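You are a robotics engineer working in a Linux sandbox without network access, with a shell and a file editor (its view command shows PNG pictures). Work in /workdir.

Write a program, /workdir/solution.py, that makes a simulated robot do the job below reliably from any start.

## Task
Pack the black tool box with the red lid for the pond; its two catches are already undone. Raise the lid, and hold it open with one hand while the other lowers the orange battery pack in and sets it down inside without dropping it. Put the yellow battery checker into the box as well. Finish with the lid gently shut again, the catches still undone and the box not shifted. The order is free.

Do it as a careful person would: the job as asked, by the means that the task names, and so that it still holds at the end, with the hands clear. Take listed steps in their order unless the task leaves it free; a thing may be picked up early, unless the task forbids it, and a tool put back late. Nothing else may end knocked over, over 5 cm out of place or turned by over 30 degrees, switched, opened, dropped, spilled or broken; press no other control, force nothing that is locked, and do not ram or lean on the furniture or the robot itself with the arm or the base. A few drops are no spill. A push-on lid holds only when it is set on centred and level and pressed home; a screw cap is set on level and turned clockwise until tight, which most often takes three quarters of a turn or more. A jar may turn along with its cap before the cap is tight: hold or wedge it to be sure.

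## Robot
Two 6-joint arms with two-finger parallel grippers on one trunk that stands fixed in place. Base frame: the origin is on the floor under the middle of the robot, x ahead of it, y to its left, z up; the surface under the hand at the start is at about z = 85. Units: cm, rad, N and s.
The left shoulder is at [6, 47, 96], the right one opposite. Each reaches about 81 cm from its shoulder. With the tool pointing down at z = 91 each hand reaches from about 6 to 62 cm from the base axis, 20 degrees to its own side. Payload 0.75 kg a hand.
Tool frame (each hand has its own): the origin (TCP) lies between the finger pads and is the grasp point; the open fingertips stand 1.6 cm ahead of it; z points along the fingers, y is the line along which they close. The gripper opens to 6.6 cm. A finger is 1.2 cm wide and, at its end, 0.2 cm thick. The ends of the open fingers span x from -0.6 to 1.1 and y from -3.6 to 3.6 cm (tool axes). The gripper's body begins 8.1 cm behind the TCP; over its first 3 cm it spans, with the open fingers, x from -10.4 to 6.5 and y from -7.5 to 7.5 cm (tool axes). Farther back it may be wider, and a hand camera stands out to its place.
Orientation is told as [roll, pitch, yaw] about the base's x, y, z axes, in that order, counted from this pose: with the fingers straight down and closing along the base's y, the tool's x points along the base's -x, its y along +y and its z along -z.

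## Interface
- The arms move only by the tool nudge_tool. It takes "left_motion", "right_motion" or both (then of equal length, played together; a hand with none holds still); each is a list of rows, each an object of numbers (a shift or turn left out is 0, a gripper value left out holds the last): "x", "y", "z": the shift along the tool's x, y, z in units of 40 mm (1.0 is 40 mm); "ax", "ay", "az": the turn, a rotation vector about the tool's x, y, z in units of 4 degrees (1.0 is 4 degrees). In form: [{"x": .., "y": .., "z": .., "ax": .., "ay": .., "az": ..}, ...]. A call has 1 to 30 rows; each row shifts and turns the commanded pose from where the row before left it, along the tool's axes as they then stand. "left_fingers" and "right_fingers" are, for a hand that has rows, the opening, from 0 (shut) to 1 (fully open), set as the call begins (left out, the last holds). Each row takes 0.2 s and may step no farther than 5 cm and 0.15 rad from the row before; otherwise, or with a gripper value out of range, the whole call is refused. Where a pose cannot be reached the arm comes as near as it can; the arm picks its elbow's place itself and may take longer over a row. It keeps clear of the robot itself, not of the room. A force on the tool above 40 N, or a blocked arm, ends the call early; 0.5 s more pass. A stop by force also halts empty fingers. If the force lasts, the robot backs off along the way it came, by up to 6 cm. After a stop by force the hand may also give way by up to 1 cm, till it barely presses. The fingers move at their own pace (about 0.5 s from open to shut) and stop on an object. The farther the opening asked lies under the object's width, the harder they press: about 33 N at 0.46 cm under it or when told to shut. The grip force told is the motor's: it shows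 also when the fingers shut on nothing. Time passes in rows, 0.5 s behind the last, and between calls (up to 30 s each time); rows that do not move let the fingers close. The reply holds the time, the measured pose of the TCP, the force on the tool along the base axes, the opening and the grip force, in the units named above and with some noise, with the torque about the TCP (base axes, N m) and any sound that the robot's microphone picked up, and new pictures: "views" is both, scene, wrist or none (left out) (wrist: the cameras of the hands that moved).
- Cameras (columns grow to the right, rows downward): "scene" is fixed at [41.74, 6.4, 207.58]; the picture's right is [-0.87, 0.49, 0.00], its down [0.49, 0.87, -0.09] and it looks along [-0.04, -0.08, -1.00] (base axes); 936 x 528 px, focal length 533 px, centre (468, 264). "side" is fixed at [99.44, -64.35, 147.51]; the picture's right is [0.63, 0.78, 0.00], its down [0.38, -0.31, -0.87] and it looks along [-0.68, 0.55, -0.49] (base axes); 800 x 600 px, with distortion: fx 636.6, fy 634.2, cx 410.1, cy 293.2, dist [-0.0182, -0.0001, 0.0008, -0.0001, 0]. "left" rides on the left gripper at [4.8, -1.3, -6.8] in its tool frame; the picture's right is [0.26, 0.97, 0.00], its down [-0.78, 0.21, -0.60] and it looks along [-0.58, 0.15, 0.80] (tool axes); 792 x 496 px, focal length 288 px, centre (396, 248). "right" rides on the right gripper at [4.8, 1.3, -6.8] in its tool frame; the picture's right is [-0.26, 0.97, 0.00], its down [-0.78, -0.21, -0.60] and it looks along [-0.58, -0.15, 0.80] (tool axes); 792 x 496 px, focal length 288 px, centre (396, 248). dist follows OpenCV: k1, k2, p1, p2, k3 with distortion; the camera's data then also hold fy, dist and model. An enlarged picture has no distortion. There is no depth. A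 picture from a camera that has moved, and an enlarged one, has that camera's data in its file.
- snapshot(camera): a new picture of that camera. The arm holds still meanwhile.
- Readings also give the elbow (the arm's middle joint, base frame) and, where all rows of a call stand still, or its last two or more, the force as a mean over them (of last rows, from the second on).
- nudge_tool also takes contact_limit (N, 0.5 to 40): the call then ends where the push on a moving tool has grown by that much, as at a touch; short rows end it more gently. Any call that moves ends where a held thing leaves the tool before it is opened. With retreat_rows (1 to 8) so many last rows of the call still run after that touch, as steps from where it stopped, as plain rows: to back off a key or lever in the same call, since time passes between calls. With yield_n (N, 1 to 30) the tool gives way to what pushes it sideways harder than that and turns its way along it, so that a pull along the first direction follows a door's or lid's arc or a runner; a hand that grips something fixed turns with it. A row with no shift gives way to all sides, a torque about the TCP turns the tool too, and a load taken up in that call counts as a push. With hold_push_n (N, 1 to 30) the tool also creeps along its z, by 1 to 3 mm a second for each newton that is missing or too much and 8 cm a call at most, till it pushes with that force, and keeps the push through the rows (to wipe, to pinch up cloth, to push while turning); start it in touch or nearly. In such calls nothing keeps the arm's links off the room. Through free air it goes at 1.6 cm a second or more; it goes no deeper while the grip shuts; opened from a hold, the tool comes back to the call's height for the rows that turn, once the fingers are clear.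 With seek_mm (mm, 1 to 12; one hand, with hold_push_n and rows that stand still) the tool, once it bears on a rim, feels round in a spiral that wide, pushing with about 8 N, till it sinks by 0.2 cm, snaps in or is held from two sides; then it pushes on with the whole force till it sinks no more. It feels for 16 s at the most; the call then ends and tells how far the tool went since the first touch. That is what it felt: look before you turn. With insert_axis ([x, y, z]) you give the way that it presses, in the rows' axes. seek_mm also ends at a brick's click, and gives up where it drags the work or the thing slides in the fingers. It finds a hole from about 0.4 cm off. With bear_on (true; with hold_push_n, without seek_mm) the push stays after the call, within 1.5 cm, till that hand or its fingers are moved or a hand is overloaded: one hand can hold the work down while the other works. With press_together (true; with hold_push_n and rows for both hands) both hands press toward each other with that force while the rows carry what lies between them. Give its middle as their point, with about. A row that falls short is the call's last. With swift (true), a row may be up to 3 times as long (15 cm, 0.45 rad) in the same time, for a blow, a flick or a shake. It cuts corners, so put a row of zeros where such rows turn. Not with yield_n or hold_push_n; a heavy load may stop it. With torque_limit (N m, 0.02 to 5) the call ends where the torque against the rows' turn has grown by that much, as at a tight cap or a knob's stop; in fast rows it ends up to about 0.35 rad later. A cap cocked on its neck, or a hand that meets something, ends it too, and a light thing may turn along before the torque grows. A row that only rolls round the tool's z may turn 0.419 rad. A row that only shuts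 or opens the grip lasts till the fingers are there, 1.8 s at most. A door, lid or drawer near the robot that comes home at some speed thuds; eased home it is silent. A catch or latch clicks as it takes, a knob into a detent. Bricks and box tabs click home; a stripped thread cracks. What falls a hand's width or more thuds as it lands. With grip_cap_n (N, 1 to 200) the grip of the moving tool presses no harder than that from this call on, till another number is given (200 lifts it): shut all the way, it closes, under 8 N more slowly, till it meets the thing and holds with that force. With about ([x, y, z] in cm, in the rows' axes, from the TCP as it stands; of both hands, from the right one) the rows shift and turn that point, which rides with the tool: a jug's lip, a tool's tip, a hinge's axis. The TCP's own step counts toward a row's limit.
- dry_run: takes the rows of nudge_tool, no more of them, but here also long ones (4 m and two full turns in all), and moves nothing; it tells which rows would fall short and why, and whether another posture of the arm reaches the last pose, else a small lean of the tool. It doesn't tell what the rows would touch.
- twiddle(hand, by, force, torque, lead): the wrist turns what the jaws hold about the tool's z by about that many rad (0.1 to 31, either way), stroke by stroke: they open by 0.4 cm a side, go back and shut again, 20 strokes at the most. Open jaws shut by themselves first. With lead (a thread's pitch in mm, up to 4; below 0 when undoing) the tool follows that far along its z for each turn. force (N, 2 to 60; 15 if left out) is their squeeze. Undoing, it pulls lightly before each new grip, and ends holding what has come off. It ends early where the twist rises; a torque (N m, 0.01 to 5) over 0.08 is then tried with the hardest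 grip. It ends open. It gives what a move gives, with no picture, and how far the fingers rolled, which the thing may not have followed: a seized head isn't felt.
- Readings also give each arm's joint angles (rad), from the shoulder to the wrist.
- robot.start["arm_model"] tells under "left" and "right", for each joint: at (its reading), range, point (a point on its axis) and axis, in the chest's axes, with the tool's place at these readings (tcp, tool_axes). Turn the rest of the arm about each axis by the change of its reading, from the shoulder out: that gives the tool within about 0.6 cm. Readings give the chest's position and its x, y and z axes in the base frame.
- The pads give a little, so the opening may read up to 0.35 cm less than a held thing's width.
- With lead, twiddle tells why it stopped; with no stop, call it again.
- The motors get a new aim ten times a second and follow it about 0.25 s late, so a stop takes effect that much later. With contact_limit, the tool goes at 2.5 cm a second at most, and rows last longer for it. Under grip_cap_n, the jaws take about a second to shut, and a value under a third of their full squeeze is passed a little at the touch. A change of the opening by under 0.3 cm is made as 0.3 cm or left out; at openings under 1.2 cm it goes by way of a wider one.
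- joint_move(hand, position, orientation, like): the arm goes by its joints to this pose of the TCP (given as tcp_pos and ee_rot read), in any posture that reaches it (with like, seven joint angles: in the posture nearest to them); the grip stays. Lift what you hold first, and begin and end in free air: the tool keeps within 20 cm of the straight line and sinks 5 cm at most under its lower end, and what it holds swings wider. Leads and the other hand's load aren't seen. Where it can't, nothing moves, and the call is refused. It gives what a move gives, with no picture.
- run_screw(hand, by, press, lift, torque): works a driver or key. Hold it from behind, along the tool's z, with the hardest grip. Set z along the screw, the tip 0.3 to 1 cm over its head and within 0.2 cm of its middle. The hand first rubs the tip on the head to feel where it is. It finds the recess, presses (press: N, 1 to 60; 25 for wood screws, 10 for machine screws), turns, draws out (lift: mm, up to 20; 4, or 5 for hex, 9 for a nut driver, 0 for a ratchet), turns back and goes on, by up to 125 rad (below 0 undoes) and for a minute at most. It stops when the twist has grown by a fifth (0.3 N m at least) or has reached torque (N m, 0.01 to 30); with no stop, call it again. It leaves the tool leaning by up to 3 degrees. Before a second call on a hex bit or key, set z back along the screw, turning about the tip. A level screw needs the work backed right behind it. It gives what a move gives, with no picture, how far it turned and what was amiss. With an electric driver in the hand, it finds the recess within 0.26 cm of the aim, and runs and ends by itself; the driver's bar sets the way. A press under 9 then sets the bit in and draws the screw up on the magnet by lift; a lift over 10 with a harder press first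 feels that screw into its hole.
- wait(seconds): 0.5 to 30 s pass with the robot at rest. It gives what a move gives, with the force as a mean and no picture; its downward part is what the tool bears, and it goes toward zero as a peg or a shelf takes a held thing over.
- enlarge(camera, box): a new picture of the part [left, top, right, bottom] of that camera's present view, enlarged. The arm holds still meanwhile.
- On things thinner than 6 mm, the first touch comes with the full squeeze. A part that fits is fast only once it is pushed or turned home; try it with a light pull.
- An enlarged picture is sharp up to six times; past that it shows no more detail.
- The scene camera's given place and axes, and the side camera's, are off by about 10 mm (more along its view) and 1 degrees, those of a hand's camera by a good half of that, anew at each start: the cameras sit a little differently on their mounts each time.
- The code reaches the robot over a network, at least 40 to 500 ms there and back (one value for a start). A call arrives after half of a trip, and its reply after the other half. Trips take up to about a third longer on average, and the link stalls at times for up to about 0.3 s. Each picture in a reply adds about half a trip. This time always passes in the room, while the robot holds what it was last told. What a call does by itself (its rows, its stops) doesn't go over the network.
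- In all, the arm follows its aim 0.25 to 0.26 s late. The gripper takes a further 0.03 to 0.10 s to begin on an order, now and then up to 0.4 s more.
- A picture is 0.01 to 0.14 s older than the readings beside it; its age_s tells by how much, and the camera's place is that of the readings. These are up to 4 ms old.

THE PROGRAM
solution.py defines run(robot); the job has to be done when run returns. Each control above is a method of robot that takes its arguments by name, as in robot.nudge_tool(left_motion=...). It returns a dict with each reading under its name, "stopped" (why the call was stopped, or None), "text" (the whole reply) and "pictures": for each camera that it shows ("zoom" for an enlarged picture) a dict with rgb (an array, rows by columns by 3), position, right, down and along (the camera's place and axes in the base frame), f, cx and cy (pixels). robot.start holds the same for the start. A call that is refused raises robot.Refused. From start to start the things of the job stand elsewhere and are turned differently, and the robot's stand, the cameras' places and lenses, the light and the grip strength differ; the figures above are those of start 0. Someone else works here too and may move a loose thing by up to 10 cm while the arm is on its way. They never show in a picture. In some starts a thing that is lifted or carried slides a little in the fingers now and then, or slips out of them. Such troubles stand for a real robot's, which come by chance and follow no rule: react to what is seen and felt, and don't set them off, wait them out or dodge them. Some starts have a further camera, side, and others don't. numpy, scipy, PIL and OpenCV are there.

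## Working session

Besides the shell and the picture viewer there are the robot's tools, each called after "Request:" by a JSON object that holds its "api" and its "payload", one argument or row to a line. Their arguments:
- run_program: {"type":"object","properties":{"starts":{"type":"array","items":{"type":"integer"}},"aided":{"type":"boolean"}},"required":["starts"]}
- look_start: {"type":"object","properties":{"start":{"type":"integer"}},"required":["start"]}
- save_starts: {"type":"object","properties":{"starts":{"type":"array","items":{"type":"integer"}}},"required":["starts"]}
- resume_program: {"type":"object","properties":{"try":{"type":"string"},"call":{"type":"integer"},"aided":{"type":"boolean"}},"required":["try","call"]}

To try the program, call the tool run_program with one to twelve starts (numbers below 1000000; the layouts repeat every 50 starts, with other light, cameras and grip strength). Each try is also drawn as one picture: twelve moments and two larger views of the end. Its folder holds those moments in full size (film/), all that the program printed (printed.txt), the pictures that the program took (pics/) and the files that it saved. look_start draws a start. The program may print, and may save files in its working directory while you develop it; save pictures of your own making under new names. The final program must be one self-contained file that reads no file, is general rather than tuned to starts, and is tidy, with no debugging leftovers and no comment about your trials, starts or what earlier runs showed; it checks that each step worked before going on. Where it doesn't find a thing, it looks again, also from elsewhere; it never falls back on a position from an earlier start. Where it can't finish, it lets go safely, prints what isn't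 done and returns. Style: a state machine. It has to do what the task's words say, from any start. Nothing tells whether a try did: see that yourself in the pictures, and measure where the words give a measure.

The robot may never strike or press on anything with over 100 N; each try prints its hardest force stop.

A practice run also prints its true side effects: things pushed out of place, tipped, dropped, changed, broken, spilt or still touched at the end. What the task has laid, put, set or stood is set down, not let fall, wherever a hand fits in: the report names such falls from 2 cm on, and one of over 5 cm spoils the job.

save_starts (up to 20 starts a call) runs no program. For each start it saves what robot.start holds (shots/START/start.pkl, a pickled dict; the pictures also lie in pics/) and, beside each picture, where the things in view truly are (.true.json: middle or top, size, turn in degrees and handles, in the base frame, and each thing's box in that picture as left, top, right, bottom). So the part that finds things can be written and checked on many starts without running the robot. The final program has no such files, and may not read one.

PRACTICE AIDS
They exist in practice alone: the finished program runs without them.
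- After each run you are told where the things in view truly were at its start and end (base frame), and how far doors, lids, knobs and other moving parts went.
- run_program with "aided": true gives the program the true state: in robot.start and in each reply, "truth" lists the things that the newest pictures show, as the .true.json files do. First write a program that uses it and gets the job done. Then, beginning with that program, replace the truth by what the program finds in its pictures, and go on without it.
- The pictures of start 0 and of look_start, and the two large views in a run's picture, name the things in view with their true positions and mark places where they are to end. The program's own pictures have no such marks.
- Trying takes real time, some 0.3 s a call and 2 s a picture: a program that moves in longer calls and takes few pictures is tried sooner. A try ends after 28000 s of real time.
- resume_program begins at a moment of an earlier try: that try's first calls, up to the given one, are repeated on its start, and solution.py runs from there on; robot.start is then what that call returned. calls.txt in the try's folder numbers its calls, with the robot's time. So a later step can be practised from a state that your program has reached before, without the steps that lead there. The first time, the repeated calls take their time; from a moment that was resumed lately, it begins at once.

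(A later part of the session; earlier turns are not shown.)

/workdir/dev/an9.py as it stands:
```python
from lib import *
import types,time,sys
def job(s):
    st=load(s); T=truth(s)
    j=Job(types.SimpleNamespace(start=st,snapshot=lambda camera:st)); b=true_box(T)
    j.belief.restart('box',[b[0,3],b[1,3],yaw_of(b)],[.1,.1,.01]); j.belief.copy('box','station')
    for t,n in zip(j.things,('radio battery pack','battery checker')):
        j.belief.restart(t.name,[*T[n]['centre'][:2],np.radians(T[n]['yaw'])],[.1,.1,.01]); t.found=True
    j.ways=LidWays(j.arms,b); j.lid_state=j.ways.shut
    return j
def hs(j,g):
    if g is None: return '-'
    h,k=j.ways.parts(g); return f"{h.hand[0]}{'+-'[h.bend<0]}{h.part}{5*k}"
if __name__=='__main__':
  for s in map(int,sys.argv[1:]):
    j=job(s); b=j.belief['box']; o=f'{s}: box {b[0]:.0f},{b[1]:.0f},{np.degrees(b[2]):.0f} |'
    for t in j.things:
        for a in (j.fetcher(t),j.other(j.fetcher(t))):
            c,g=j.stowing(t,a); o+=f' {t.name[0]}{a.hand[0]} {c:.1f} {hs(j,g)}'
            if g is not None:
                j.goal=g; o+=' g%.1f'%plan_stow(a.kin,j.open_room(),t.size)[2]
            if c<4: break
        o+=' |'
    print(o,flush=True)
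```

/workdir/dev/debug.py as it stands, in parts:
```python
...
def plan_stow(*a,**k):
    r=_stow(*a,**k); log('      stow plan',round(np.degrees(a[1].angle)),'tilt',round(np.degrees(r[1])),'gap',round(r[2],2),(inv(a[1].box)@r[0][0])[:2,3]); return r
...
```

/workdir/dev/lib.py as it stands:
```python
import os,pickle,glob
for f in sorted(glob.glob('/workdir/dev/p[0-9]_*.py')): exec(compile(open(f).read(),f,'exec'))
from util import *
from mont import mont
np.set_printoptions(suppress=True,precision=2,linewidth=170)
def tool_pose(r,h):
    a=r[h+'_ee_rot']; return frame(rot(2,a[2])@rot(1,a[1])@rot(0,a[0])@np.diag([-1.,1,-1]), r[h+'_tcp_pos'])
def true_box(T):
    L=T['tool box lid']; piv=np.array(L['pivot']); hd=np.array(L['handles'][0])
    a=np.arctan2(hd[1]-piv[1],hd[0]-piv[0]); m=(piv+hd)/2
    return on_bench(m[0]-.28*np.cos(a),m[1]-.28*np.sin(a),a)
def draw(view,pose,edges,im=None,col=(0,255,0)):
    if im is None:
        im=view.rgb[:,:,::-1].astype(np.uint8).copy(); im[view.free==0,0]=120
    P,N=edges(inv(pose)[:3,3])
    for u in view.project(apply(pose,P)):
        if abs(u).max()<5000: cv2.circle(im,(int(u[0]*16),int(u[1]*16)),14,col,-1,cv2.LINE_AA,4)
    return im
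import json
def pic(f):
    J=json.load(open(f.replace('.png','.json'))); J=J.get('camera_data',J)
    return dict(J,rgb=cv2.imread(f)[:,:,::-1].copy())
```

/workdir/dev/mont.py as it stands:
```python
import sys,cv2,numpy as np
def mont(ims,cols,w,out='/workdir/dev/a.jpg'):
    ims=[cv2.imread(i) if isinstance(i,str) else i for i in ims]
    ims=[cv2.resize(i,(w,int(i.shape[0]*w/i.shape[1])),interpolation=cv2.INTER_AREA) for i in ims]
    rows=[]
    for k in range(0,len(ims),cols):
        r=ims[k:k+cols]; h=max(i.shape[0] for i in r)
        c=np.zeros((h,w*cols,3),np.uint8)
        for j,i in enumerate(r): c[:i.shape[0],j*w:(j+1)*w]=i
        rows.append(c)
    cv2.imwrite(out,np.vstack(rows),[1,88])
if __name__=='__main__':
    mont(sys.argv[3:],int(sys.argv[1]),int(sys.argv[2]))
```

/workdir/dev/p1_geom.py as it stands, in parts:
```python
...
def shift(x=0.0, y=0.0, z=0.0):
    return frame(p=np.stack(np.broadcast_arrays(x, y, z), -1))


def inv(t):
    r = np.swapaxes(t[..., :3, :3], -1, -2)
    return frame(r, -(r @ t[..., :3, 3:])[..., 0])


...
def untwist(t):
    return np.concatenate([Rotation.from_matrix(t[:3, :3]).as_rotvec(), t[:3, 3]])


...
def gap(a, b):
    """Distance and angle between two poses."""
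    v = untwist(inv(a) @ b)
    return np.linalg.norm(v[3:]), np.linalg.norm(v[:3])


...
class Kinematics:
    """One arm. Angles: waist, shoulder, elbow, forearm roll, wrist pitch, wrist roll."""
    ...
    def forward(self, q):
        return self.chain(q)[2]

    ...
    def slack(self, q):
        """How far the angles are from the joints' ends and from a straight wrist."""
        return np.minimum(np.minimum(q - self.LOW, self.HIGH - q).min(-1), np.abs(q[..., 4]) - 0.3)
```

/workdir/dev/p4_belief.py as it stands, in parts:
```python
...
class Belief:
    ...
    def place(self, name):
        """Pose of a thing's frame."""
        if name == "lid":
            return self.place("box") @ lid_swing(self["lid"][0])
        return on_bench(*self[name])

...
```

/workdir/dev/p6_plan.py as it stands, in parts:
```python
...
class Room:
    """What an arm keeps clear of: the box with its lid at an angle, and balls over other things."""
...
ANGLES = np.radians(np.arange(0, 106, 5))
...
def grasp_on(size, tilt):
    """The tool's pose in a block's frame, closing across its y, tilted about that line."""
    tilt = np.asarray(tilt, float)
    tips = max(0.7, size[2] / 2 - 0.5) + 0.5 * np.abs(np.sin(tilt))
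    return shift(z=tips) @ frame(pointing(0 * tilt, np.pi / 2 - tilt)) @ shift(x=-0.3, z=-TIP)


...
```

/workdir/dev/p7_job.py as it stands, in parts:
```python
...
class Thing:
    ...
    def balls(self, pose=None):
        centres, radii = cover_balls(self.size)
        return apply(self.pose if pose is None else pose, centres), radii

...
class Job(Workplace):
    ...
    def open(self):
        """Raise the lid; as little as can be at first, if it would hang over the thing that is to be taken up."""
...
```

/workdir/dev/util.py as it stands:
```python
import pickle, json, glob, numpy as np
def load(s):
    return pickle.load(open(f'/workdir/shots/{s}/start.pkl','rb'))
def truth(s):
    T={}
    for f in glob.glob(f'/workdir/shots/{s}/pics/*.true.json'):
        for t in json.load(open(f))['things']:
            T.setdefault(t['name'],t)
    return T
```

```bash
cd /workdir/dev && awk '/^#78/,/^#225/' ../runs/018_start13/log.txt | grep -v 'stow plan 90\|stow plan 100' | cut -c1-200
```

```text
#78 leave z 102.83 pack bel [27.85 -7.04] -81 true [28.1, -6.8, 105.5] -81.0 tilt 2 foot 102.9 [lid -0.0 shift [-0.    6.91] 0.6]
      fit 83 True 45 0.94 [ 0.1  0.1 -1.3] [-0.   0.  -0.1]
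#83 see_thing True h5.1 L18.15 pack bel [27.96 -7.25] 99 true [28.2, -6.8, 105.4] -81.0 tilt 0 foot 102.9 [lid -0.0 shift [-0.    6.91] 0.6]
      stow plan 80 tilt 32 gap 2.27 [-3.57  7.69]
#84 choose fetch pack left r+bar 80 [lid -0.0 shift [-0.    6.91] 0.6]
      stow plan 80 tilt 31 gap 2.24 [-3.59  7.8 ]
      fit 86 True 79 0.99 [-0.1  0.2 -1.4] [0.2 0.  0.2]
#86 see_thing True h5.1 L18.15 pack bel [28.05 -6.96] 99 true [28.2, -6.8, 105.4] -81.0 tilt 0 foot 102.9 [lid -0.0 shift [-0.    6.91] 0.6]
      fit 91 True 77 0.96 [-0.2 -0.  -1.1] [ 0.1 -0.  -0. ]
#91 see_thing True h5.1 L18.15 pack bel [28.04 -6.99] 99 true [28.2, -6.8, 105.4] -81.0 tilt 0 foot 102.9 [lid -0.0 shift [-0.    6.91] 0.6]
      fit 97 True 44 0.94 [-0.2 -0.8  0.3] [-0.1  0.  -0.3]
#97 see_load [-0.3  -0.13] 1 true tilt 0 [lid -0.0 shift [-0.    6.91] 0.6]
      fit 101 True 47 0.98 [-0.1  1.  -0.3] [-0.1 -0.   0. ]
#101 see_load [-0.29 -0.09] -0 true tilt 1 [lid -0.0 shift [-0.    6.91] 0.6]
#101 pick True left tilt 31 w 2.76 pack bel [-0.29 -0.09] -0 true [27.8, -4.0, 113.4] -81.0 tilt 1 foot 110.8 [lid -0.0 shift [-0.    6.91] 0.6]
      fit 105 True 146 0.96 [-0. -0.  0.] [ 0. -0.  0.]
      fit 106 True 131 0.85 [ 0.1  0.2 -0.1] [-0.1  0.  -0.1]
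      fit 109 True 144 0.8 [ 0.  -0.  -0.1] [ 0. -0. -0.]
#112 pinch r+bar w 1.77 err [0.03 0.01 0.02] [lid 0.0 shift [0.1  7.01] 0.6]
      fit 118 True 179 0.89 [-0.  -0.  -0.1] [ 0.1 -0.1 -0. ]
#118 turn_lid r+bar 27 w 1.77 bel lid 26.8 shift [0.07 0.09] -0.1 [lid 27.2 shift [0.1  6.49] -0.6]
      fit 122 True 189 0.95 [-0.1 -1.1 -0.1] [ 0.3 -0.2  0.1]
#122 turn_lid r+bar 53 w 1.77 bel lid 54.5 shift [0.2  0.08] -0.1 [lid 53.7 shift [0.2  6.19] -0.6]
      fit 128 True 111 0.74 [-0.1  1.8 -0. ] [-0.5 -0.1  0. ]
#128 turn_lid r+bar 80 w 1.77 bel lid 78.2 shift [ 0.02 -0.38] -0.1 [lid 78.2 shift [0.1 6. ] 0.0]
      fit 129 True 106 0.72 [ 0.  0. -0.] [-0. -0. -0.]
      stow plan 78 tilt 31 gap 2.77 [-3.17  6.27]
      fit 138 True 47 1.0 [ 0.4 -2.1 -0.1] [ 0.2  0.  -0.1]
#138 see_load [-0.3  -0.24] 2 true tilt 3 [lid 77.9 shift [0.2  5.89] -0.6]
#141 leave z 85.71 pack bel [ 33.21 -15.9 ] -63 true [33.2, -15.5, 87.9] -63.0 tilt 0 foot 85.4 [lid 77.8 shift [0.2  5.89] -0.6]
      fit 151 True 63 0.79 [ 0.1 -0.1 -2.9] [-0.2  0.1 -0.2]
#151 see_thing True h5.1 L0.4 pack bel [ 33.19 -16.49] 117 true [33.2, -15.5, 87.9] -63.0 tilt 0 foot 85.4 [lid 77.8 shift [0.2  5.89] -0.6]
      stow plan 80 tilt 10 gap 0.35 [ 1.31 10.6 ]
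#151 choose open checker left r+bar 90 [lid 77.8 shift [0.2  5.89] -0.6]
      fit 156 True 119 0.82 [0.1 0.7 0. ] [-0.2 -0.1  0.2]
#156 turn_lid r+bar 90 w 1.77 bel lid 89.3 shift [ 0.12 -0.3 ] 0.1 [lid 89.1 shift [0.2 6. ] 0.0]
      fit 158 True 89 0.93 [-0.   0.1  0.2] [-0.  -0.   0.1]
#158 see_thing True h2.2 L0.0 checker bel [32.04 18.62] 120 true [31.7, 18.9, 86.5] 120.0 tilt 0 foot 85.0 [lid 89.2 shift [0.2 6. ] 0.0]
      fit 161 True 86 0.9 [ 0.  -0.2  0.2] [-0.2 -0.1 -0.1]
#161 see_thing True h2.2 L0.0 checker bel [32.13 18.53] 120 true [31.7, 18.9, 86.5] 120.0 tilt 0 foot 85.0 [lid 89.3 shift [0.2 6. ] 0.0]
      fit 165 True 61 0.85 [-0.2  0.4  0.2] [-0.   0.  -0.1]
#165 see_load [-0.01 -0.05] -0 true tilt 0 [lid 89.3 shift [0.2 6. ] 0.0]
      fit 168 True 60 0.85 [-1.3 -1.3 -0.2] [-0.2 -0.   0.1]
#168 see_load [-0.27  0.06] 1 true tilt 1 [lid 89.3 shift [0.2 6.1] 0.0]
#168 pick True left tilt 10 w 5.1 checker bel [-0.27  0.06] 1 true [31.2, 19.6, 94.6] 120.0 tilt 1 foot 93.0 [lid 89.3 shift [0.2 6.1] 0.0]
      fit 169 True 114 0.79 [-0.  -0.3  0. ] [0.1 0.  0. ]
      fit 181 True 50 0.77 [  0.1 -12.4   0.3] [ 0.2  0.  -0.1]
#181 see_load [-0.57  0.11] 13 true tilt 16 [lid 89.4 shift [0.2 6.1] 0.0]
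#183 leave z 85.31 checker bel [29.07 -9.41] -62 true [29.0, -9.1, 86.9] 119.0 tilt 0 foot 85.4 [lid 89.4 shift [0.2 6.1] 0.0]
   STOP 186 stopped in row 2 (left hand): the force on the tool passed its limit at 40 N (the readings are from after the stop); the commanded pose is now the measured one
#186 setback stopped in row 2 (left hand): the force on the tool passed its limit at 40 N (the readings are from after the stop); the commanded pose is now the measured one -> recover [lid 89.4 shift 
      fit 189 True 130 0.9 [-0.1  0.1 -0. ] [-0.   0.  -0.1]
      fit 189 True 129 0.89 [-0.1  0.1 -0. ] [-0.   0.  -0.1]
#191 recover choose state 678 bel lid 89.9 shift [ 0.11 -0.19] 0.0 [lid 89.5 shift [0.2 6.1] 0.0]
      stow plan 80 tilt 20 gap -0.61 [ 2.   13.93]
      stow plan 80 tilt 10 gap 0.38 [ 1.32 10.49]
#191 choose pass_over checker left r+bar 90 [lid 89.5 shift [0.2 6.1] 0.0]
      fit 195 True 133 0.74 [0.  0.1 0. ] [-0.  -0.2  0. ]
#195 turn_lid r+bar 69 w 1.77 bel lid 69.0 shift [ 0.15 -0.05] 0.0 [lid 68.0 shift [0.2 6.1] 0.0]
      fit 198 True 207 0.9 [-0. -0. -0.] [-0.1 -0.2  0.1]
#198 turn_lid r+bar 48 w 1.77 bel lid 48.4 shift [ 0.2  -0.12] -0.0 [lid 47.5 shift [0.2 6. ] 0.0]
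      fit 204 True 181 0.87 [0.  1.1 0. ] [-0.4  0.2 -0.1]
#204 turn_lid r+bar 28 w 1.77 bel lid 26.5 shift [-0.22 -0.1 ] 0.0 [lid 26.5 shift [-0.2  6.3] 0.0]
      fit 209 True 135 0.76 [0.  0.7 0.3] [-0.2  0.1 -0.1]
#209 turn_lid r+bar 7 w 1.8 bel lid 6.2 shift [-0.12 -0.  ] 0.3 [lid 6.1 shift [-0.1  6.4] 0.0]
   HEARD 213 heard: thud
      fit 217 True 166 0.97 [ 0.  -0.3  0.2] [ 0.3 -0.   0.1]
#217 ease_home r+bar w 1.8 bel lid 0.3 shift [0.05 0.18] 0.2 [lid -0.0 shift [0.1 6.6] 0.0]
      fit 221 True 165 0.94 [-0.   0.3 -0. ] [-0.1  0.  -0. ]
#221 unpinch r+bar bel lid 0.0 shift [0.04 0.17] 0.2 [lid -0.0 shift [0.1 6.6] 0.0]
#221 setback no place on the lid that both arms reach -> recover [lid -0.0 shift [0.1 6.6] 0.0]
      fit 224 True 170 0.96 [-0.  -0.1 -0.1] [0. 0. 0.]
      fit 224 True 170 0.96 [-0.  -0.  -0.1] [0. 0. 0.]
      fit 224 False 0 0.0 [0. 0. 0.] [0. 0. 0.]
      fit 224 False 16 0.13 [ 0.2 -0.  -0.1] [-2.1 -0.3 -8. ]
#225 recover choose state 1078 bel lid 0.0 shift [0.04 0.2 ] 0.2 [lid -0.0 shift [0.1 6.6] 0.0]
```

```bash
cd /workdir/dev && python3 - <<'E'
from lib import *
D=pickle.load(open('../runs/018_start38/data.pkl','rb'))
kin=Kinematics(load(38),'left')
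for n,h,q0,cmd,q1,_,l in D:
    if h=='left' and (len(cmd)>1 or n in (206,244)): print(n,h[0],len(cmd),np.degrees(cmd[-1]).round(0),np.degrees(q1-cmd[-1]).round(1),(kin.forward(q1)-kin.forward(cmd[-1]))[:3,3].round(1),np.degrees(kin.slack(cmd).min()).round(0))
E
sed -n '138,164p' ../runs/018_start38/calls.txt | cut -c1-200
```

```text
3 l 28 [-18.   6.  62. -37.  92. -23.] [-0.2  0.6 -0.4  0.4  0.2 -0.2] [ 0.2 -0.1 -0.4] 12.0
6 l 28 [-95.  16.  75.  75.  94. 128.] [-0.2  1.   0.3  0.1  0.1  0.2] [-0.2 -0.3 -0.8] 8.0
9 l 28 [-83. -26. 133.  75.  49. -97.] [-0.3  0.2  0.2 -0.   0.3  0.6] [-0.1 -0.  -0.3] 25.0
11 l 28 [  0. -19.  91.  -0. 109.   0.] [-0.   0.2  0.   0.2  0.1  0.1] [ 0.1  0.1 -0.1] 11.0
49 l 28 [ -58.   11.  118.  124.   67. -138.] [ 0.3  0.3  0.5  0.4 -0.3  0.1] [ 0.1  0.1 -0.6] 2.0
53 l 4 [ -54.   12.  114.  125.   65. -138.] [ 0.1  0.3  0.4  0.2 -0.3  0.4] [ 0.  -0.  -0.6] 31.0
55 l 3 [ -52.   14.  110.  126.   62. -137.] [ 0.3  0.5  0.5  0.2 -0.2  0.4] [ 0.1  0.1 -0.8] 32.0
65 l 4 [ -50.   11.  103.  113.   50. -122.] [ 0.1  0.9  0.5  0.5 -0.1 -0. ] [ 0.1 -0.1 -1.1] 33.0
66 l 4 [ -47.   12.   92.   92.   42. -100.] [ 0.2  0.4  0.7  0.2 -0.   0.3] [ 0.1  0.2 -0.9] 25.0
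70 l 4 [-45.  17.  80.  68.  41. -75.] [-0.   0.2  0.1  0.8  0.3  0. ] [ 0.1  0.1 -0.1] 23.0
71 l 4 [-41.  24.  63.  45.  49. -52.] [-0.1  0.3 -0.4  0.4  0.1  0.7] [ 0.1 -0.1  0.1] 20.0
128 l 5 [-44.  16.  70.  48.  52. -56.] [ 0.  -0.3  4.2  3.3 -3.9 -3.9] [ 0.2 -0.2 -1.6] 23.0
132 l 28 [  0. -19.  89.  -2. 111.   2.] [ 2.2 -2.1  6.1 -1.3 -6.   3. ] [ 0.2  0.5 -2.2] 10.0
138 l 28 [-26. -11. 116.  -3.  64.  20.] [ 0.8  1.   2.3 -0.1 -5.5  2.2] [ 0.9  0.1 -1.5] 16.0
140 l 4 [-26.  -5. 121.  -3.  53.  20.] [ 1.   2.   1.1 -0.6 -5.1  2.9] [ 1.1  0.  -1.4] 35.0
145 l 8 [-28.   2. 123.  -2.  44.  17.] [ 1.   2.4  0.6 -0.3 -5.1  2.5] [ 1.2  0.  -1.4] 26.0
151 l 3 [-28.  -2. 123.  -3.  47.  17.] [ 1.4  2.5  1.3 -0.9 -5.4  3.2] [ 1.1  0.3 -1.8] 26.0
157 l 5 [-27.  -9. 118.  -2.  58.  16.] [ 1.1  1.4  2.5 -0.3 -5.5  2.7] [ 0.8  0.2 -1.8] 31.0
165 l 28 [-42.  20.  70.   2.  63.  -1.] [-0.1 -0.5  3.7  0.7 -4.5  0.8] [ 0.2 -0.  -1.3] 26.0
167 l 4 [-43.  28.  62.   2.  66.  -1.] [ 0.1 -0.5  3.7  0.5 -4.5  1.2] [ 0.3  0.  -1.3] 19.0
168 l 3 [-44.  35.  55.   2.  69.  -2.] [-0.1 -0.2  3.1  0.9 -4.1  0.8] [ 0.3 -0.1 -1.3] 12.0
169 l 3 [-45.  42.  47.   2.  72.  -3.] [ 0.  -0.5  3.6  1.  -4.4  0.6] [ 0.4  0.1 -1.2] 4.0
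170 l 3 [-44.  45.  45.   0.  74.   3.] [ 0.1  0.   2.4  0.8 -3.7  1.1] [ 0.5 -0.1 -1.1] 2.0
172 l 2 [-44.  48.  43.  -1.  76.   8.] [ 0.1  0.8  1.1  1.  -3.   1.2] [ 0.7 -0.1 -1.3] 0.0
174 l 2 [-44.  51.  41.  -1.  78.  11.] [ 0.2  1.   0.6  1.  -3.   1. ] [ 0.9 -0.1 -1.2] -2.0
178 l 5 [-44.  49.  45.  -2.  74.  11.] [ 0.   1.1  0.4  1.1 -2.9  0.9] [ 0.8 -0.2 -1.2] -0.0
182 l 2 [-45.  43.  47.  -0.  73.   3.] [-0.1  1.2  1.9  0.9 -3.5  1.3] [ 0.4 -0.2 -2.2] 3.0
183 l 3 [-45.  39.  49.   2.  70.  -3.] [-0.   0.4  3.5  0.9 -4.4  1. ] [ 0.4 -0.  -2.2] 5.0
184 l 3 [-44.  32.  57.   2.  67.  -2.] [-0.1  0.4  3.5  0.9 -4.6  0.7] [ 0.4 -0.1 -2.1] 11.0
185 l 3 [-43.  26.  64.   1.  65.  -1.] [-0.   0.4  3.3  0.9 -4.3  1. ] [ 0.4 -0.  -2. ] 18.0
186 l 3 [-42.  19.  70.   0.  63.   0.] [ 0.1  0.2  3.6  0.5 -4.8  1.3] [ 0.4 -0.1 -1.8] 24.0
191 l 28 [  0. -19.  89.  -0. 111.  -0.] [ 2.1 -1.7  5.5 -1.4 -5.6  2.8] [ 0.3  0.4 -2. ] 10.0
205 l 28 [-68.  21.  58.  41.  65.  27.] [-0.9 -2.   7.1  4.1 -4.6 -4.3] [-0.5 -0.  -1.5] 15.0
206 l 1 [-67.  23.  56.  38.  67.  31.] [-0.7 -1.9  6.9  3.5 -4.7 -3.5] [-0.3  0.  -1.5] 13.0
213 l 3 [-66.  26.  54.  38.  64.  31.] [-1.3 -2.1  7.4  3.4 -4.4 -3.9] [-1.  -0.2 -1.8] 11.0
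220 l 4 [-63.  29.  52.  38.  63.  32.] [-1.3 -2.   6.9  2.9 -4.3 -3.7] [-1.1 -0.4 -1.6] 9.0
228 l 2 [-66.  26.  58.  38.  63.  31.] [-0.6 -1.2  7.1  4.1 -5.2 -3.8] [-0.3 -0.1 -2.2] 14.0
234 l 5 [-68.  22.  60.  38.  66.  31.] [-0.7 -1.1  6.8  3.7 -4.4 -3.5] [-0.3 -0.  -2.3] 17.0
241 l 28 [  1. -18.  89.  -2. 111.   2.] [ 2.3 -1.9  5.7 -1.4 -5.6  3.2] [ 0.2  0.5 -2. ] 10.0
243 l 28 [-65.  23.  55.  35.  62.  36.] [-0.9 -2.5  7.8  3.9 -5.2 -3.6] [-0.6  0.1 -1.5] 12.0
244 l 1 [-64.  25.  52.  32.  65.  39.] [-0.7 -2.2  7.3  3.5 -5.  -3.2] [-0.4  0.1 -1.4] 9.0
251 l 3 [-63.  28.  50.  32.  62.  39.] [-1.  -2.6  7.2  3.3 -4.9 -3.2] [-0.8 -0.1 -1. ] 7.0
258 l 3 [-62.  31.  48.  31.  61.  40.] [-0.9 -3.2  7.   3.9 -4.9 -3.3] [-0.6  0.2 -0.1] 5.0
270 l 4 [-64.  27.  68.  53.  51.  17.] [-0.7  0.6  4.5  5.2 -3.6 -4.5] [-0.5 -0.6 -2.4] 12.0
271 l 4 [-71.  24.  79.  74.  53.  -4.] [ 0.4  0.8  3.8  5.5 -1.3 -4.2] [ 0.4  0.3 -2. ] 28.0
275 l 4 [-75.  22.  88.  91.  51. -21.] [-0.3  1.4  3.1  5.1  0.2 -5. ] [-0.4 -0.1 -2.3] 32.0
276 l 4 [-75.  25.  93. 103.  55. -33.] [-0.6  1.6  2.9  5.2  0.8 -4.5] [-0.8 -0.3 -2.1] 34.0
281 l 6 [-75.  32.  96. 115.  64. -44.] [-0.4  2.7  1.8  4.3  1.7 -3.5] [-0.7 -0.3 -2.4] 34.0
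287 l 5 [-80.  32. 100. 115.  72. -47.] [ 0.7  3.4  1.8  4.4  2.7 -4.2] [ 0.2  0.3 -2.5] 32.0
290 l 28 [ -0. -21.  90.  -2. 108.   2.] [ 2.8 -3.   6.8 -1.5 -6.2  3.5] [-0.1  0.6 -2.1] 13.0
138 282.0 s nudge_tool
139 282.1 s snapshot
140 284.1 s nudge_tool
141 285.2 s nudge_tool
142 286.2 s nudge_tool
143 287.2 s nudge_tool
144 287.3 s snapshot
145 290.1 s nudge_tool
146 291.2 s nudge_tool
147 292.2 s nudge_tool
148 293.2 s nudge_tool
149 294.8 s nudge_tool
150 294.9 s snapshot
151 296.3 s nudge_tool
152 297.3 s nudge_tool
153 298.3 s nudge_tool
154 299.4 s nudge_tool
155 300.4 s nudge_tool
156 301.4 s nudge_tool
157 303.2 s nudge_tool
158 304.3 s nudge_tool
159 305.3 s nudge_tool
160 306.3 s nudge_tool
161 307.3 s nudge_tool
162 308.4 s nudge_tool
163 308.5 s snapshot
164 308.7 s enlarge
```

```bash
cd /workdir/dev && python3 - <<'E'
from lib import *
D=pickle.load(open('../runs/018_start38/data.pkl','rb'))
kin=Kinematics(load(38),'left')
for n,h,q0,cmd,q1,_,l in D:
    if h=='left' and 69<=n<=132: print(n,h[0],len(cmd),np.degrees(q0).round(1),np.degrees(cmd[0]).round(1),np.degrees(cmd[-1]).round(1),np.degrees(q1-cmd[-1]).round(1))
import glob
# any other run with a lasting offset?
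for f in sorted(glob.glob('../runs/01[678]_*/data.pkl')):
    D=pickle.load(open(f,'rb')); o=[]
    for n,h,q0,cmd,q1,_,l in D:
        if len(cmd)==28 and np.abs(np.degrees(q1-cmd[-1])).max()>2.2: o.append((n,h[0],np.abs(np.degrees(q1-cmd[-1])).max().round(1)))
    print(f.split('/')[2],' '.join(f'{a}{b}:{c}' for a,b,c in o))
E
sed -n '72,78p;116,133p' ../runs/018_start38/calls.txt | cut -c1-200 | paste - - - -
```

```text
70 l 4 [ -47.3   13.4   92.4   93.5   41.9 -100.7] [-46.8  13.8  89.5  87.4  40.7 -94.9] [-44.5  16.6  79.5  68.1  41.1 -75.1] [-0.   0.2  0.1  0.8  0.3  0. ]
71 l 4 [-44.6  16.8  79.6  68.9  41.4 -75.1] [-43.6  18.1  75.6  61.4  42.3 -68.4] [-41.2  23.5  62.6  45.4  49.  -51.8] [-0.1  0.3 -0.4  0.4  0.1  0.7]
72 l 1 [-41.3  23.8  62.1  45.7  49.1 -51.1] [-40.9  23.4  63.4  45.7  49.2 -52.7] [-40.9  23.4  63.4  45.7  49.2 -52.7] [-0.6  0.2 -1.1  0.4  0.1  0.9]
73 l 1 [-41.4  23.6  62.3  46.1  49.2 -51.8] [-40.6  23.4  63.7  45.6  49.2 -52.5] [-40.6  23.4  63.7  45.6  49.2 -52.5] [-0.9 -0.1 -0.9  1.  -0.3  0.2]
128 l 5 [-41.3  23.2  63.   46.2  49.3 -52.2] [-41.4  21.5  65.6  46.3  49.6 -53.7] [-44.3  15.8  70.3  47.9  51.9 -55.5] [ 0.  -0.3  4.2  3.3 -3.9 -3.9]
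129 l 1 [-44.3  15.6  74.5  51.2  48.  -59.5] [-44.9  16.4  65.8  45.   55.4 -51.2] [-44.9  16.4  65.8  45.   55.4 -51.2] [-0.1 -0.8  5.1  3.3 -4.3 -3.9]
130 l 1 [-45.1  15.6  70.9  48.3  51.1 -55.1] [-44.8  16.9  65.8  45.   55.4 -51.2] [-44.8  16.9  65.8  45.   55.4 -51.2] [-0.2 -1.2  4.6  3.3 -3.9 -3.7]
132 l 28 [-44.9  15.7  70.4  48.3  51.5 -54.9] [-44.4  14.3  69.7  44.1  56.5 -52.1] [  0.2 -18.9  89.1  -1.8 110.6   1.9] [ 2.2 -2.1  6.1 -1.3 -6.   3. ]
016_start15 
016_start20 
016_start27 
016_start3 
016_start33 
016_start34 210r:2.6
016_start37 
016_start4 
016_start8 
016_start9 
017_start1 
017_start16 
017_start21 
017_start24 
017_start28 
017_start34 
017_start39 
017_start5 
018_start13 250r:3.2
018_start30 
018_start35 
018_start36 
018_start38 132l:6.1 138l:5.5 165l:4.5 191l:5.6 205l:7.1 241l:5.7 243l:7.8 290l:6.8
018_start7 
72 155.3 s nudge_tool	73 156.3 s nudge_tool	74 156.5 s enlarge	75 164.4 s nudge_tool
76 164.5 s snapshot	77 166.3 s nudge_tool	78 167.4 s nudge_tool	116 235.3 s enlarge
117 246.0 s nudge_tool	118 246.1 s enlarge	119 246.4 s snapshot	120 247.8 s nudge_tool
121 248.9 s nudge_tool	122 249.9 s nudge_tool	123 250.0 s snapshot	124 251.7 s nudge_tool
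125 252.7 s nudge_tool	126 254.4 s nudge_tool	127 255.8 s nudge_tool	128 257.6 s nudge_tool
129 258.7 s nudge_tool	130 259.7 s nudge_tool	131 259.8 s enlarge	132 268.1 s nudge_tool
133 269.6 s nudge_tool			
```

```bash
cd /workdir/dev && python3 - <<'E'
from lib import *
D=pickle.load(open('../runs/018_start38/data.pkl','rb'))
kin=Kinematics(load(38),'left')
for n,h,q0,cmd,q1,_,l in D:
    if h=='left' and n in (11,49,71,73,128,130,132,138,145,165,170,191,205,241,290):
        A,B=kin.forward(cmd[-1]),kin.forward(q1); t=untwist(inv(A)@B); E=untwist(B@inv(A))
        print(n,'tool',np.degrees(t[:3]).round(1),t[3:].round(1),'base',np.degrees(E[:3]).round(1),E[3:].round(1),(B-A)[:3,3].round(1))
E
cp ../solution.py sol_dev.bak; cat > ../solution.py <<'E'
def run(robot):
    print(robot.start['text'][:1500])
    r=robot.nudge_tool(left_motion=[{}]*4,left_fingers=0.6); print(r['text'][:1200])
    r=robot.nudge_tool(left_motion=[{}]*4); print(r['text'][:500])
    r=robot.nudge_tool(left_motion=[{'z':-0.25}]*5); print(r['text'][:500])
E
```

```text
11 tool [-0.2  0.3  0. ] [-0.1  0.1  0.1] base [ 0.2  0.3 -0. ] [-0.6  0.5 -0.1] [ 0.1  0.1 -0.1]
49 tool [0.3 0.6 1. ] [0.6 0.1 0. ] base [ 1.1  0.4 -0.1] [-0.7  2.3 -0.5] [ 0.1  0.1 -0.6]
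71 tool [-0.1 -0.3  0.9] [-0.1 -0.1  0. ] base [ 0.8 -0.3 -0.4] [ 0.6  1.9 -0.4] [ 0.1 -0.1  0.1]
73 tool [ 0.8 -1.6  0.7] [-0.8 -0.8 -0.7] base [ 0.1 -1.6 -1.1] [ 2.5  0.6 -0.6] [-0.3 -0.8  1. ]
128 tool [ 0.8 -1.2  0.4] [ 1.3 -0.3  0.9] base [-0.1 -1.2 -0.9] [ 2.4  0.5 -2.7] [ 0.2 -0.2 -1.6]
130 tool [ 0.6 -1.8  0.4] [ 0.9 -0.2  0.4] base [-0.1 -1.8 -0.8] [ 3.3  0.4 -2.6] [-0.1 -0.1 -1. ]
132 tool [ 1.2 -2.1  1.1] [-0.2  0.5  2.1] base [-1.3 -2.1 -1. ] [ 3.6 -1.7 -2.1] [ 0.2  0.5 -2.2]
138 tool [-0.9 -2.   1.2] [-0.3  0.7  1.6] base [-0.6 -2.2 -1.1] [ 4.2 -0.4 -2.4] [ 0.9  0.1 -1.5]
145 tool [-0.8 -2.   1.3] [-0.6  0.8  1.6] base [-0.6 -2.1 -1.1] [ 3.9 -0.3 -2.4] [ 1.2  0.  -1.4]
165 tool [-0.5 -1.3  1.3] [0.5 0.1 1.2] base [-0.1 -1.7 -1. ] [ 3.1  0.7 -2.6] [ 0.2 -0.  -1.3]
170 tool [-0.8 -1.2  1.3] [-0.1  0.3  1.2] base [-0.1 -1.7 -1. ] [ 3.2  0.6 -2.6] [ 0.5 -0.1 -1.1]
191 tool [ 1.3 -1.8  1.1] [-0.4  0.4  2. ] base [-1.3 -1.9 -1.1] [ 3.2 -1.8 -1.8] [ 0.3  0.4 -2. ]
205 tool [-2.  -0.6  1.2] [ 0.  -1.5  0.5] base [ 0.  -2.2 -0.9] [ 4.   0.6 -2.9] [-0.5 -0.  -1.5]
241 tool [ 1.3 -1.9  1.2] [-0.2  0.6  2. ] base [-1.4 -1.9 -1.1] [ 3.1 -1.7 -1.9] [ 0.2  0.5 -2. ]
290 tool [ 1.1 -2.5  0.9] [0.2 0.7 2.1] base [-1.2 -2.5 -0.9] [ 4.3 -1.3 -2.4] [-0.1  0.6 -2.1]
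```

Request:
{"api": "resume_program", "payload": {
  "try": "018_start38",
  "call": 126
}}

```text
start 38: the program ran to its end; ended at 259 s after 3 calls; force stops 0; side effects: tool box lid is still touched; picture: runs/019_start38/film.png
truly, at the start (base frame, cm): tool box lid middle [48.0, -3.3, 101.7], turned to -0.0 degrees (shut 0.0, open 105.0); radio battery pack middle [30.9, -26.1, 87.5], turned 108.0 degrees; tool box middle [47.8, -3.3, 91.1], turned -94.0 degrees; battery checker middle [36.8, 30.7, 86.5], turned -42.0 degrees; vice jaw middle [28.0, -67.0, 92.0], slid to 0.0 (shut 0.0, open 8.0); vice screw bar middle [20.5, -67.0, 89.6], turned to 0.0 degrees (shut 0.0, open 200.0); right tool box catch middle [34.7, -13.6, 93.7], turned to 100.0 degrees (shut 0.0, open 100.0); hull end cap middle [58.5, 55.0, 85.8], turned -90.0 degrees; brass nut middle [60.2, -54.6, 86.6], turned 2.0 degrees; deck hatch plate middle [60.0, -41.0, 85.3], turned -90.0 degrees; steel parts dish middle [60.0, -58.0, 87.1], turned -90.0 degrees; brass nut middle [62.2, -55.0, 86.6], turned -90.0 degrees; rudder push rod middle [69.6, 43.4, 95.9], slid to -0.0 (shut 0.0, open 0.7); left tool box catch middle [36.3, 8.8, 93.7], turned to 100.0 degrees (shut 0.0, open 100.0); tray power lead middle [61.2, 25.5, 92.1], turned to 0.0 degrees (shut 0.0, open -25.0); rudder servo wheel middle [65.8, 29.3, 95.4], turned to 0.0 degrees (shut 0.0, open 45.0)
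truly, at the end (base frame, cm): tool box lid middle [61.2, -4.4, 108.8], turned to 79.7 degrees (shut 0.0, open 105.0); radio battery pack middle [52.3, -3.1, 87.9], turned 32.0 degrees; tool box middle [47.9, -3.6, 91.1], turned -94.0 degrees; battery checker middle [36.8, 30.7, 86.5], turned -42.0 degrees; tray power lead middle [61.2, 25.5, 92.1], turned to 0.0 degrees (shut 0.0, open -25.0); rudder servo wheel middle [65.8, 29.3, 95.4], turned to 0.0 degrees (shut 0.0, open 45.0); plane servo wheel middle [68.2, 30.7, 95.3], turned to -0.0 degrees (shut 0.0, open 45.0); left tool box catch middle [36.4, 8.4, 93.7], turned to 100.0 degrees (shut 0.0, open 100.0); large steel hex key middle [66.8, 11.4, 86.5], turned -54.0 degrees; right tool box catch middle [34.9, -13.9, 93.7], turned to 100.0 degrees (shut 0.0, open 100.0); red battery lead middle [77.3, -27.5, 90.7]; black battery lead middle [77.8, -26.9, 90.8]; deck hatch plate middle [60.0, -41.0, 85.3], turned -90.0 degrees; drive battery middle [75.5, -19.5, 86.2], turned -90.0 degrees; battery T plug middle [81.0, -27.4, 91.0], turned -90.0 degrees; submarine drive tray middle [69.3, 36.2, 91.2], turned -90.0 degrees
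truly, parts that move: tool box lid turns from 0 (shut) to 105 (open) degrees: -0 at the start, -0 to 79.8 on the way, 79.7 at the end; vice jaw slides from 0 (shut) to 80 (open) mm: 0 at the start, 0 to 0 on the way, 0 at the end; vice screw bar turns from 0 (shut) to 200 (open) degrees: 0 at the start, 0 to 0 on the way, 0 at the end; right tool box catch turns from 0 (shut) to 100 (open) degrees: 100 at the start, 100 to 100 on the way, 100 at the end; rudder push rod slides from 0 (shut) to 7 (open) mm: -0 at the start, -0 to -0 on the way, -0 at the end; left tool box catch turns from 0 (shut) to 100 (open) degrees: 100 at the start, 100 to 100 on the way, 100 at the end; tray power lead turns from 0 (shut) to -25 (open) degrees: 0 at the start, 0 to 0 on the way, 0 at the end; rudder servo wheel turns from 0 (shut) to 45 (open) degrees: 0 at the start, 0 to 0 on the way, 0 at the end
56.44, -23.96, 113.66]
right_ee_rot: [-0.009, -1.077, -0.057]
right_wrist_force: [0.9, 4.9, 7.8]
right_mean force: [2.25, 4.47, 7.43]
right_wrist_torque: [-0.05, 0.55, -0.36]
right_width: 0.38
right_grasp_force: 32.8
right_joint angles: [0.635, 0.168, 0.0, 1.45, -0.911, 0.805, 1.107]
right_elbow: [14.81, -40.5, 124.6]
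right joints allow a turn about the tool's z of: [1.92, -4.189]
chest position: [-0.02, 0.0, 96.01]
chest axes: [[1.0, 0.0, 0.0003], [0.0, 1.0, 0.0001], [-0.0003, -0.0001, 1.0]]
time_s: 255.8
left_tcp_pos: [58.94, 15.0, 113.65]
left_ee_rot: [0.092, -1.068, -0.154]
left_wrist_force: [3.1, -3.1, 2.1]
left_mean force: [1.8, -1.79, 0.94]
left_wrist_torque: [-0.05, 0.02, -0.09]
left_width: 3.99
left_grasp_force: 0.1
left_joint angles: [0.721, 0.405, 0.0, 1.1, -0.806, 0.86, 0.911]
left_elbow: [18.99, 35.6, 121.2]
left hand out of reach, approached as far as the arm can: row 1 (row 1: the arm can't take that pose from this posture; short by 0.0 cm and 0.052 rad)
right_tcp_pos: [56.45, -23.98, 113.67]
right_ee_rot: [-0.01, -1.079, -0.056]
right_wrist_force: [1.1, 4.1, 6.4]
right_mean force: [1.24, 4.16, 6.45]
right_wrist_torque: [-0.05, 0.55, -0.34]
right_width: 0.38
right_grasp_force: 32.5
right_joint angles: [0.635, 0.168, 0.0, 1.452, -0.913, 0.803, 1.108]
right_elbow: [14.81, -40.5, 124.6]
left joints allow a turn about the tool's z of: [3.84, -2.094]
chest position: [-0.01, 0.02, 96.01]
chest axes: [[1.0, 0.0, 0.0001], [0.0, 1.0, -0.0001], [-0.0001, 0.0001, 1.0]]
time_s: 257.2
left_tcp_pos: [58.94, 15.0, 113.64]
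left_ee_rot: [0.092, -1.068, -0.154]
left_wrist_force: [2.7, -2.5, 1.9]
left_mean force: [2.94, -2.16, 1.8]
left_wrist_torque: [-0.06, 0.02, -0.07]
left_width: 3.99
left_grasp_force: 0.2
left_joint angles: [0.721, 0.405, 0.0, 1.101, -0.806, 0.86, 0.911]
left_elbow: [18.99, 35.6, 121.2]
right_tcp_pos: [56.46, -23.98, 113.67]
right_ee_rot: [-0.01, -1.079, -0.056]
right_wrist_force: [0.9, 3.4, 6.8]
right_mean force: [0.89, 4.07, 6.76]
right_wrist_to
time_s: 258.8
left_tcp_pos: [55.55, 15.46, 112.57]
left_ee_rot: [0.114, -1.054, -0.173]
left_wrist_force: [16.6, -14.8, 3.7]
left_wrist_torque: [-0.22, -0.05, -0.27]
left_width: 3.99
left_grasp_force: 0.0
left_joint angles: [0.764, 0.3, 0.0, 1.29, -0.876, 0.846, 1.014]
left_elbow: [16.49, 36.91, 122.9]
right_tcp_pos: [56.46, -23.98, 113.67]
right_ee_rot: [-0.01, -1.079, -0.056]
right_wrist_force: [0.6, 3.8, 6.4]
right_wrist_torque: [-0.03, 0.49, -0.29]
right_width: 0.38
right_grasp_force: 32.7
r
```

```bash
cd /workdir/dev && cat > ../solution.py <<'E'
def show(r):
    print(r['left_tcp_pos'],r['left_ee_rot'],r['left_wrist_force'],[l for l in r['text'].split('\n') if ':' not in l[:22] or 'reach' in l and 'allow' not in l][:3],[k for k in r if not k.startswith(('left_','right_'))] if show.n==0 else '')
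    show.n+=1
show.n=0
def run(robot):
    show(robot.start)
    print(robot.dry_run(left_motion=[{}]*2)['text'][:600])
    show(robot.nudge_tool(left_motion=[{'z':-0.02}]*4,left_fingers=0.6))
    show(robot.nudge_tool(left_motion=[{'z':-0.23}]*4))
    show(robot.nudge_tool(left_motion=[{'z':-0.25}]*5))
    show(robot.nudge_tool(left_motion=[{}]*4))
E
```

```text
(no output)
```

Request:
{"api": "resume_program", "payload": {
  "try": "018_start38",
  "call": 126
}}

```text
start 38: the program ran to its end; ended at 261 s after 5 calls; force stops 0; side effects: tool box lid is still touched; picture: runs/020_start38/film.png
truly, at the start (base frame, cm): tool box lid middle [48.0, -3.3, 101.7], turned to -0.0 degrees (shut 0.0, open 105.0); radio battery pack middle [30.9, -26.1, 87.5], turned 108.0 degrees; tool box middle [47.8, -3.3, 91.1], turned -94.0 degrees; battery checker middle [36.8, 30.7, 86.5], turned -42.0 degrees; vice jaw middle [28.0, -67.0, 92.0], slid to 0.0 (shut 0.0, open 8.0); vice screw bar middle [20.5, -67.0, 89.6], turned to 0.0 degrees (shut 0.0, open 200.0); right tool box catch middle [34.7, -13.6, 93.7], turned to 100.0 degrees (shut 0.0, open 100.0); hull end cap middle [58.5, 55.0, 85.8], turned -90.0 degrees; brass nut middle [60.2, -54.6, 86.6], turned 2.0 degrees; deck hatch plate middle [60.0, -41.0, 85.3], turned -90.0 degrees; steel parts dish middle [60.0, -58.0, 87.1], turned -90.0 degrees; brass nut middle [62.2, -55.0, 86.6], turned -90.0 degrees; rudder push rod middle [69.6, 43.4, 95.9], slid to -0.0 (shut 0.0, open 0.7); left tool box catch middle [36.3, 8.8, 93.7], turned to 100.0 degrees (shut 0.0, open 100.0); tray power lead middle [61.2, 25.5, 92.1], turned to 0.0 degrees (shut 0.0, open -25.0); rudder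 servo wheel middle [65.8, 29.3, 95.4], turned to 0.0 degrees (shut 0.0, open 45.0)
truly, at the end (base frame, cm): tool box lid middle [61.2, -4.4, 108.8], turned to 79.7 degrees (shut 0.0, open 105.0); radio battery pack middle [52.3, -3.1, 87.9], turned 32.0 degrees; tool box middle [47.9, -3.6, 91.1], turned -94.0 degrees; battery checker middle [36.8, 30.7, 86.5], turned -42.0 degrees; tray power lead middle [61.2, 25.5, 92.1], turned to 0.0 degrees (shut 0.0, open -25.0); rudder servo wheel middle [65.8, 29.3, 95.4], turned to 0.0 degrees (shut 0.0, open 45.0); left tool box catch middle [36.4, 8.4, 93.7], turned to 100.0 degrees (shut 0.0, open 100.0); plane servo wheel middle [68.2, 30.7, 95.3], turned to -0.0 degrees (shut 0.0, open 45.0); right tool box catch middle [34.9, -13.9, 93.7], turned to 100.0 degrees (shut 0.0, open 100.0); red battery lead middle [77.3, -27.5, 90.7]; black battery lead middle [77.8, -26.9, 90.8]; deck hatch plate middle [60.0, -41.0, 85.3], turned -90.0 degrees; drive battery middle [75.5, -19.5, 86.2], turned -90.0 degrees; battery T plug middle [81.0, -27.4, 91.0], turned -90.0 degrees; charge current dial middle [81.2, -23.0, 90.2], turned to -0.0 degrees (shut 0.0, open 50.0); charger start key middle [81.2, -18.6, 89.4], slid to -0.0 (shut 0.0, open 0.2)
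truly, parts that move: tool box lid turns from 0 (shut) to 105 (open) degrees: -0 at the start, -0 to 79.7 on the way, 79.7 at the end; vice jaw slides from 0 (shut) to 80 (open) mm: 0 at the start, 0 to 0 on the way, 0 at the end; vice screw bar turns from 0 (shut) to 200 (open) degrees: 0 at the start, 0 to 0 on the way, 0 at the end; right tool box catch turns from 0 (shut) to 100 (open) degrees: 100 at the start, 100 to 100 on the way, 100 at the end; rudder push rod slides from 0 (shut) to 7 (open) mm: -0 at the start, -0 to -0 on the way, -0 at the end; left tool box catch turns from 0 (shut) to 100 (open) degrees: 100 at the start, 100 to 100 on the way, 100 at the end; tray power lead turns from 0 (shut) to -25 (open) degrees: 0 at the start, 0 to 0 on the way, 0 at the end; rudder servo wheel turns from 0 (shut) to 45 (open) degrees: 0 at the start, 0 to 0 on the way, 0 at the end
[58.95, 15.01, 113.65] [0.093, -1.068, -0.152] [1.3, -3.8, 8.5] ["right joints allow a turn about the tool's z of: [1.92, -4.189]"] ['stopped', 'text', 'time_s', "right joints allow a turn about the tool's z of", 'chest position', 'chest axes', 'pictures', 'arm_model']
every row is in reach
[59.13, 15.59, 112.11] [0.117, -1.039, -0.161] [4.8, -5.4, 5.2] ["left joints allow a turn about the tool's z of: [3.84, -2.094]"] 
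[56.56, 15.31, 112.15] [0.143, -1.009, -0.18] [17.3, -15.0, 4.1] ["left joints allow a turn about the tool's z of: [4.014, -2.094]"] 
[52.21, 15.39, 115.04] [0.138, -1.011, -0.176] [15.4, -15.3, 5.8] ["left joints allow a turn about the tool's z of: [4.014, -2.094]"] 
[52.13, 15.37, 114.99] [0.139, -1.009, -0.178] [13.3, -14.4, 5.7] ["left joints allow a turn about the tool's z of: [4.014, -2.094]"]
```

```bash
cd /workdir/dev && python3 - <<'E'
from lib import *
import glob
R=[]
for f in sorted(glob.glob('../runs/01[678]_*/data.pkl')):
    if '018_start38' in f: continue
    D=pickle.load(open(f,'rb'))
    for n,h,q0,cmd,q1,_,l in D:
        kin=Kinematics(load(38),h)
        if len(cmd)==28:
            g=gap(kin.forward(cmd[-1]),kin.forward(q1)); R.append(g)
            if g[0]>1.6 or g[1]>0.032: print(f.split('/')[2],n,h,np.round(g,3),l,np.degrees(cmd[-1]).round(0))
R=np.array(R); print(len(R),np.percentile(R,[50,90,97,99],axis=0).T.round(3).tolist())
E
cat > an17.py <<'E'
from an9 import *
j=job(13)
for by in (4,6.5,9):
    box=shift(y=by)@j.belief.place('box'); kin=j.arms['left'].kin
    for order in (j.things,j.things[::-1]):
        a,b=order
        way,tilt,g1=plan_stow(kin,Room(box,ANGLES[18]),a.size)
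        pose=way[0]@inv(grasp_on(a.size,tilt))
        w2,t2,g2=plan_stow(kin,Room(box,ANGLES[18],[a.balls(pose)]),b.size)
        print(by,a.name,round(g1,1),(inv(box)@pose)[:2,3].round(0),round(g2,1),(inv(box)@w2[0])[:2,3].round(0))
E
python3 an17.py
```

```text
016_start34 142 right [1.15 0.04] True [ 40.  17.  69.   4.  91. -79.]
016_start34 165 right [1.43 0.04] False [ 102.   18.  116. -108.   89.   36.]
016_start9 75 left [1.67 0.04] False [ -73.   27.   61. -130.  -67.   83.]
017_start1 28 left [0.94 0.03] False [-92.  28. 109. 100.  81. -50.]
017_start5 166 left [0.93 0.03] False [-72.  13.  57.  32.  91.  13.]
018_start13 131 left [1.46 0.03] True [-61.  33.  48. -13.  72.  20.]
018_start13 170 left [1.51 0.04] True [-73.  38.  46.  16.  64. -33.]
018_start36 6 left [1.07 0.03] False [-106.   18.   73.   72.  105.  124.]
018_start36 174 left [1.31 0.03] False [-80.  24.  53.  46.  83.  12.]
513 [[0.459, 0.992, 1.189, 1.432], [0.014, 0.026, 0.03, 0.033]]
4 pack 1.9 [-4.  7.] -0.3 [ 2. 11.]
4 checker 1.7 [-3.  8.] -0.5 [-1. 13.]
6.5 pack 2.2 [-4.  8.] -0.1 [ 2. 12.]
6.5 checker 1.8 [-3.  7.] 1.1 [-2. 14.]
9 pack 3.1 [-4.  6.] 0.5 [ 2. 12.]
9 checker 2.3 [-3.  3.] 2.0 [-2. 13.]
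```

```bash
cd /workdir/dev && cat > an17.py <<'E'
from an9 import *
for s,hand,bys in ((13,'left',(6.5,9,11)),(9,'right',(0,)),(17,'right',(0,)),(25,'left',(0,))):
  j=job(s)
  for by in bys:
    box=shift(y=by)@j.belief.place('box'); kin=j.arms[hand].kin
    def st(t,others):
        way,tilt,g=plan_stow(kin,Room(box,ANGLES[16],others),t.size); pose=way[0]@inv(grasp_on(t.size,tilt))
        return [t.balls(pose)],f'{t.name[0]} {g:.1f} {(inv(box)@pose)[:2,3].round(0)}'
    p,c=j.things
    b1,o1=st(c,[]); b2,o2=st(p,b1); _,o3=st(c,b2); b4,o4=st(p,[]); _,o5=st(c,b4)
    print(s,by,o1,o2,o3,'| plain',o4,o5)
E
python3 an17.py
```

```text
13 6.5 c 1.6 [-4.  7.] p 1.0 [-3. 14.] c 1.3 [-4.  3.] | plain p 2.2 [-4.  8.] c -0.2 [ 3. 12.]
13 9 c 2.5 [-2.  7.] p 1.9 [-4. -4.] c 2.6 [-2.  6.] | plain p 3.1 [-4.  6.] c 0.6 [ 2. 13.]
13 11 c 2.6 [-3.  7.] p 2.4 [-4. -4.] c 2.6 [-2.  7.] | plain p 3.3 [-3.  6.] c 1.4 [-3. -5.]
9 0 c 2.8 [-2. -0.] p 3.1 [ -3. -11.] c 2.7 [-2.  2.] | plain p 3.3 [-3. -5.] c 2.6 [-3.  7.]
17 0 c 2.8 [-2. -5.] p 2.7 [-2.  5.] c 2.7 [-3. -5.] | plain p 3.2 [-4. -1.] c 2.4 [ -3. -12.]
25 0 c 2.6 [-2.  7.] p 2.6 [-4. -4.] c 2.6 [-2.  6.] | plain p 2.9 [-3.  4.] c 1.9 [-3. -7.]
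```

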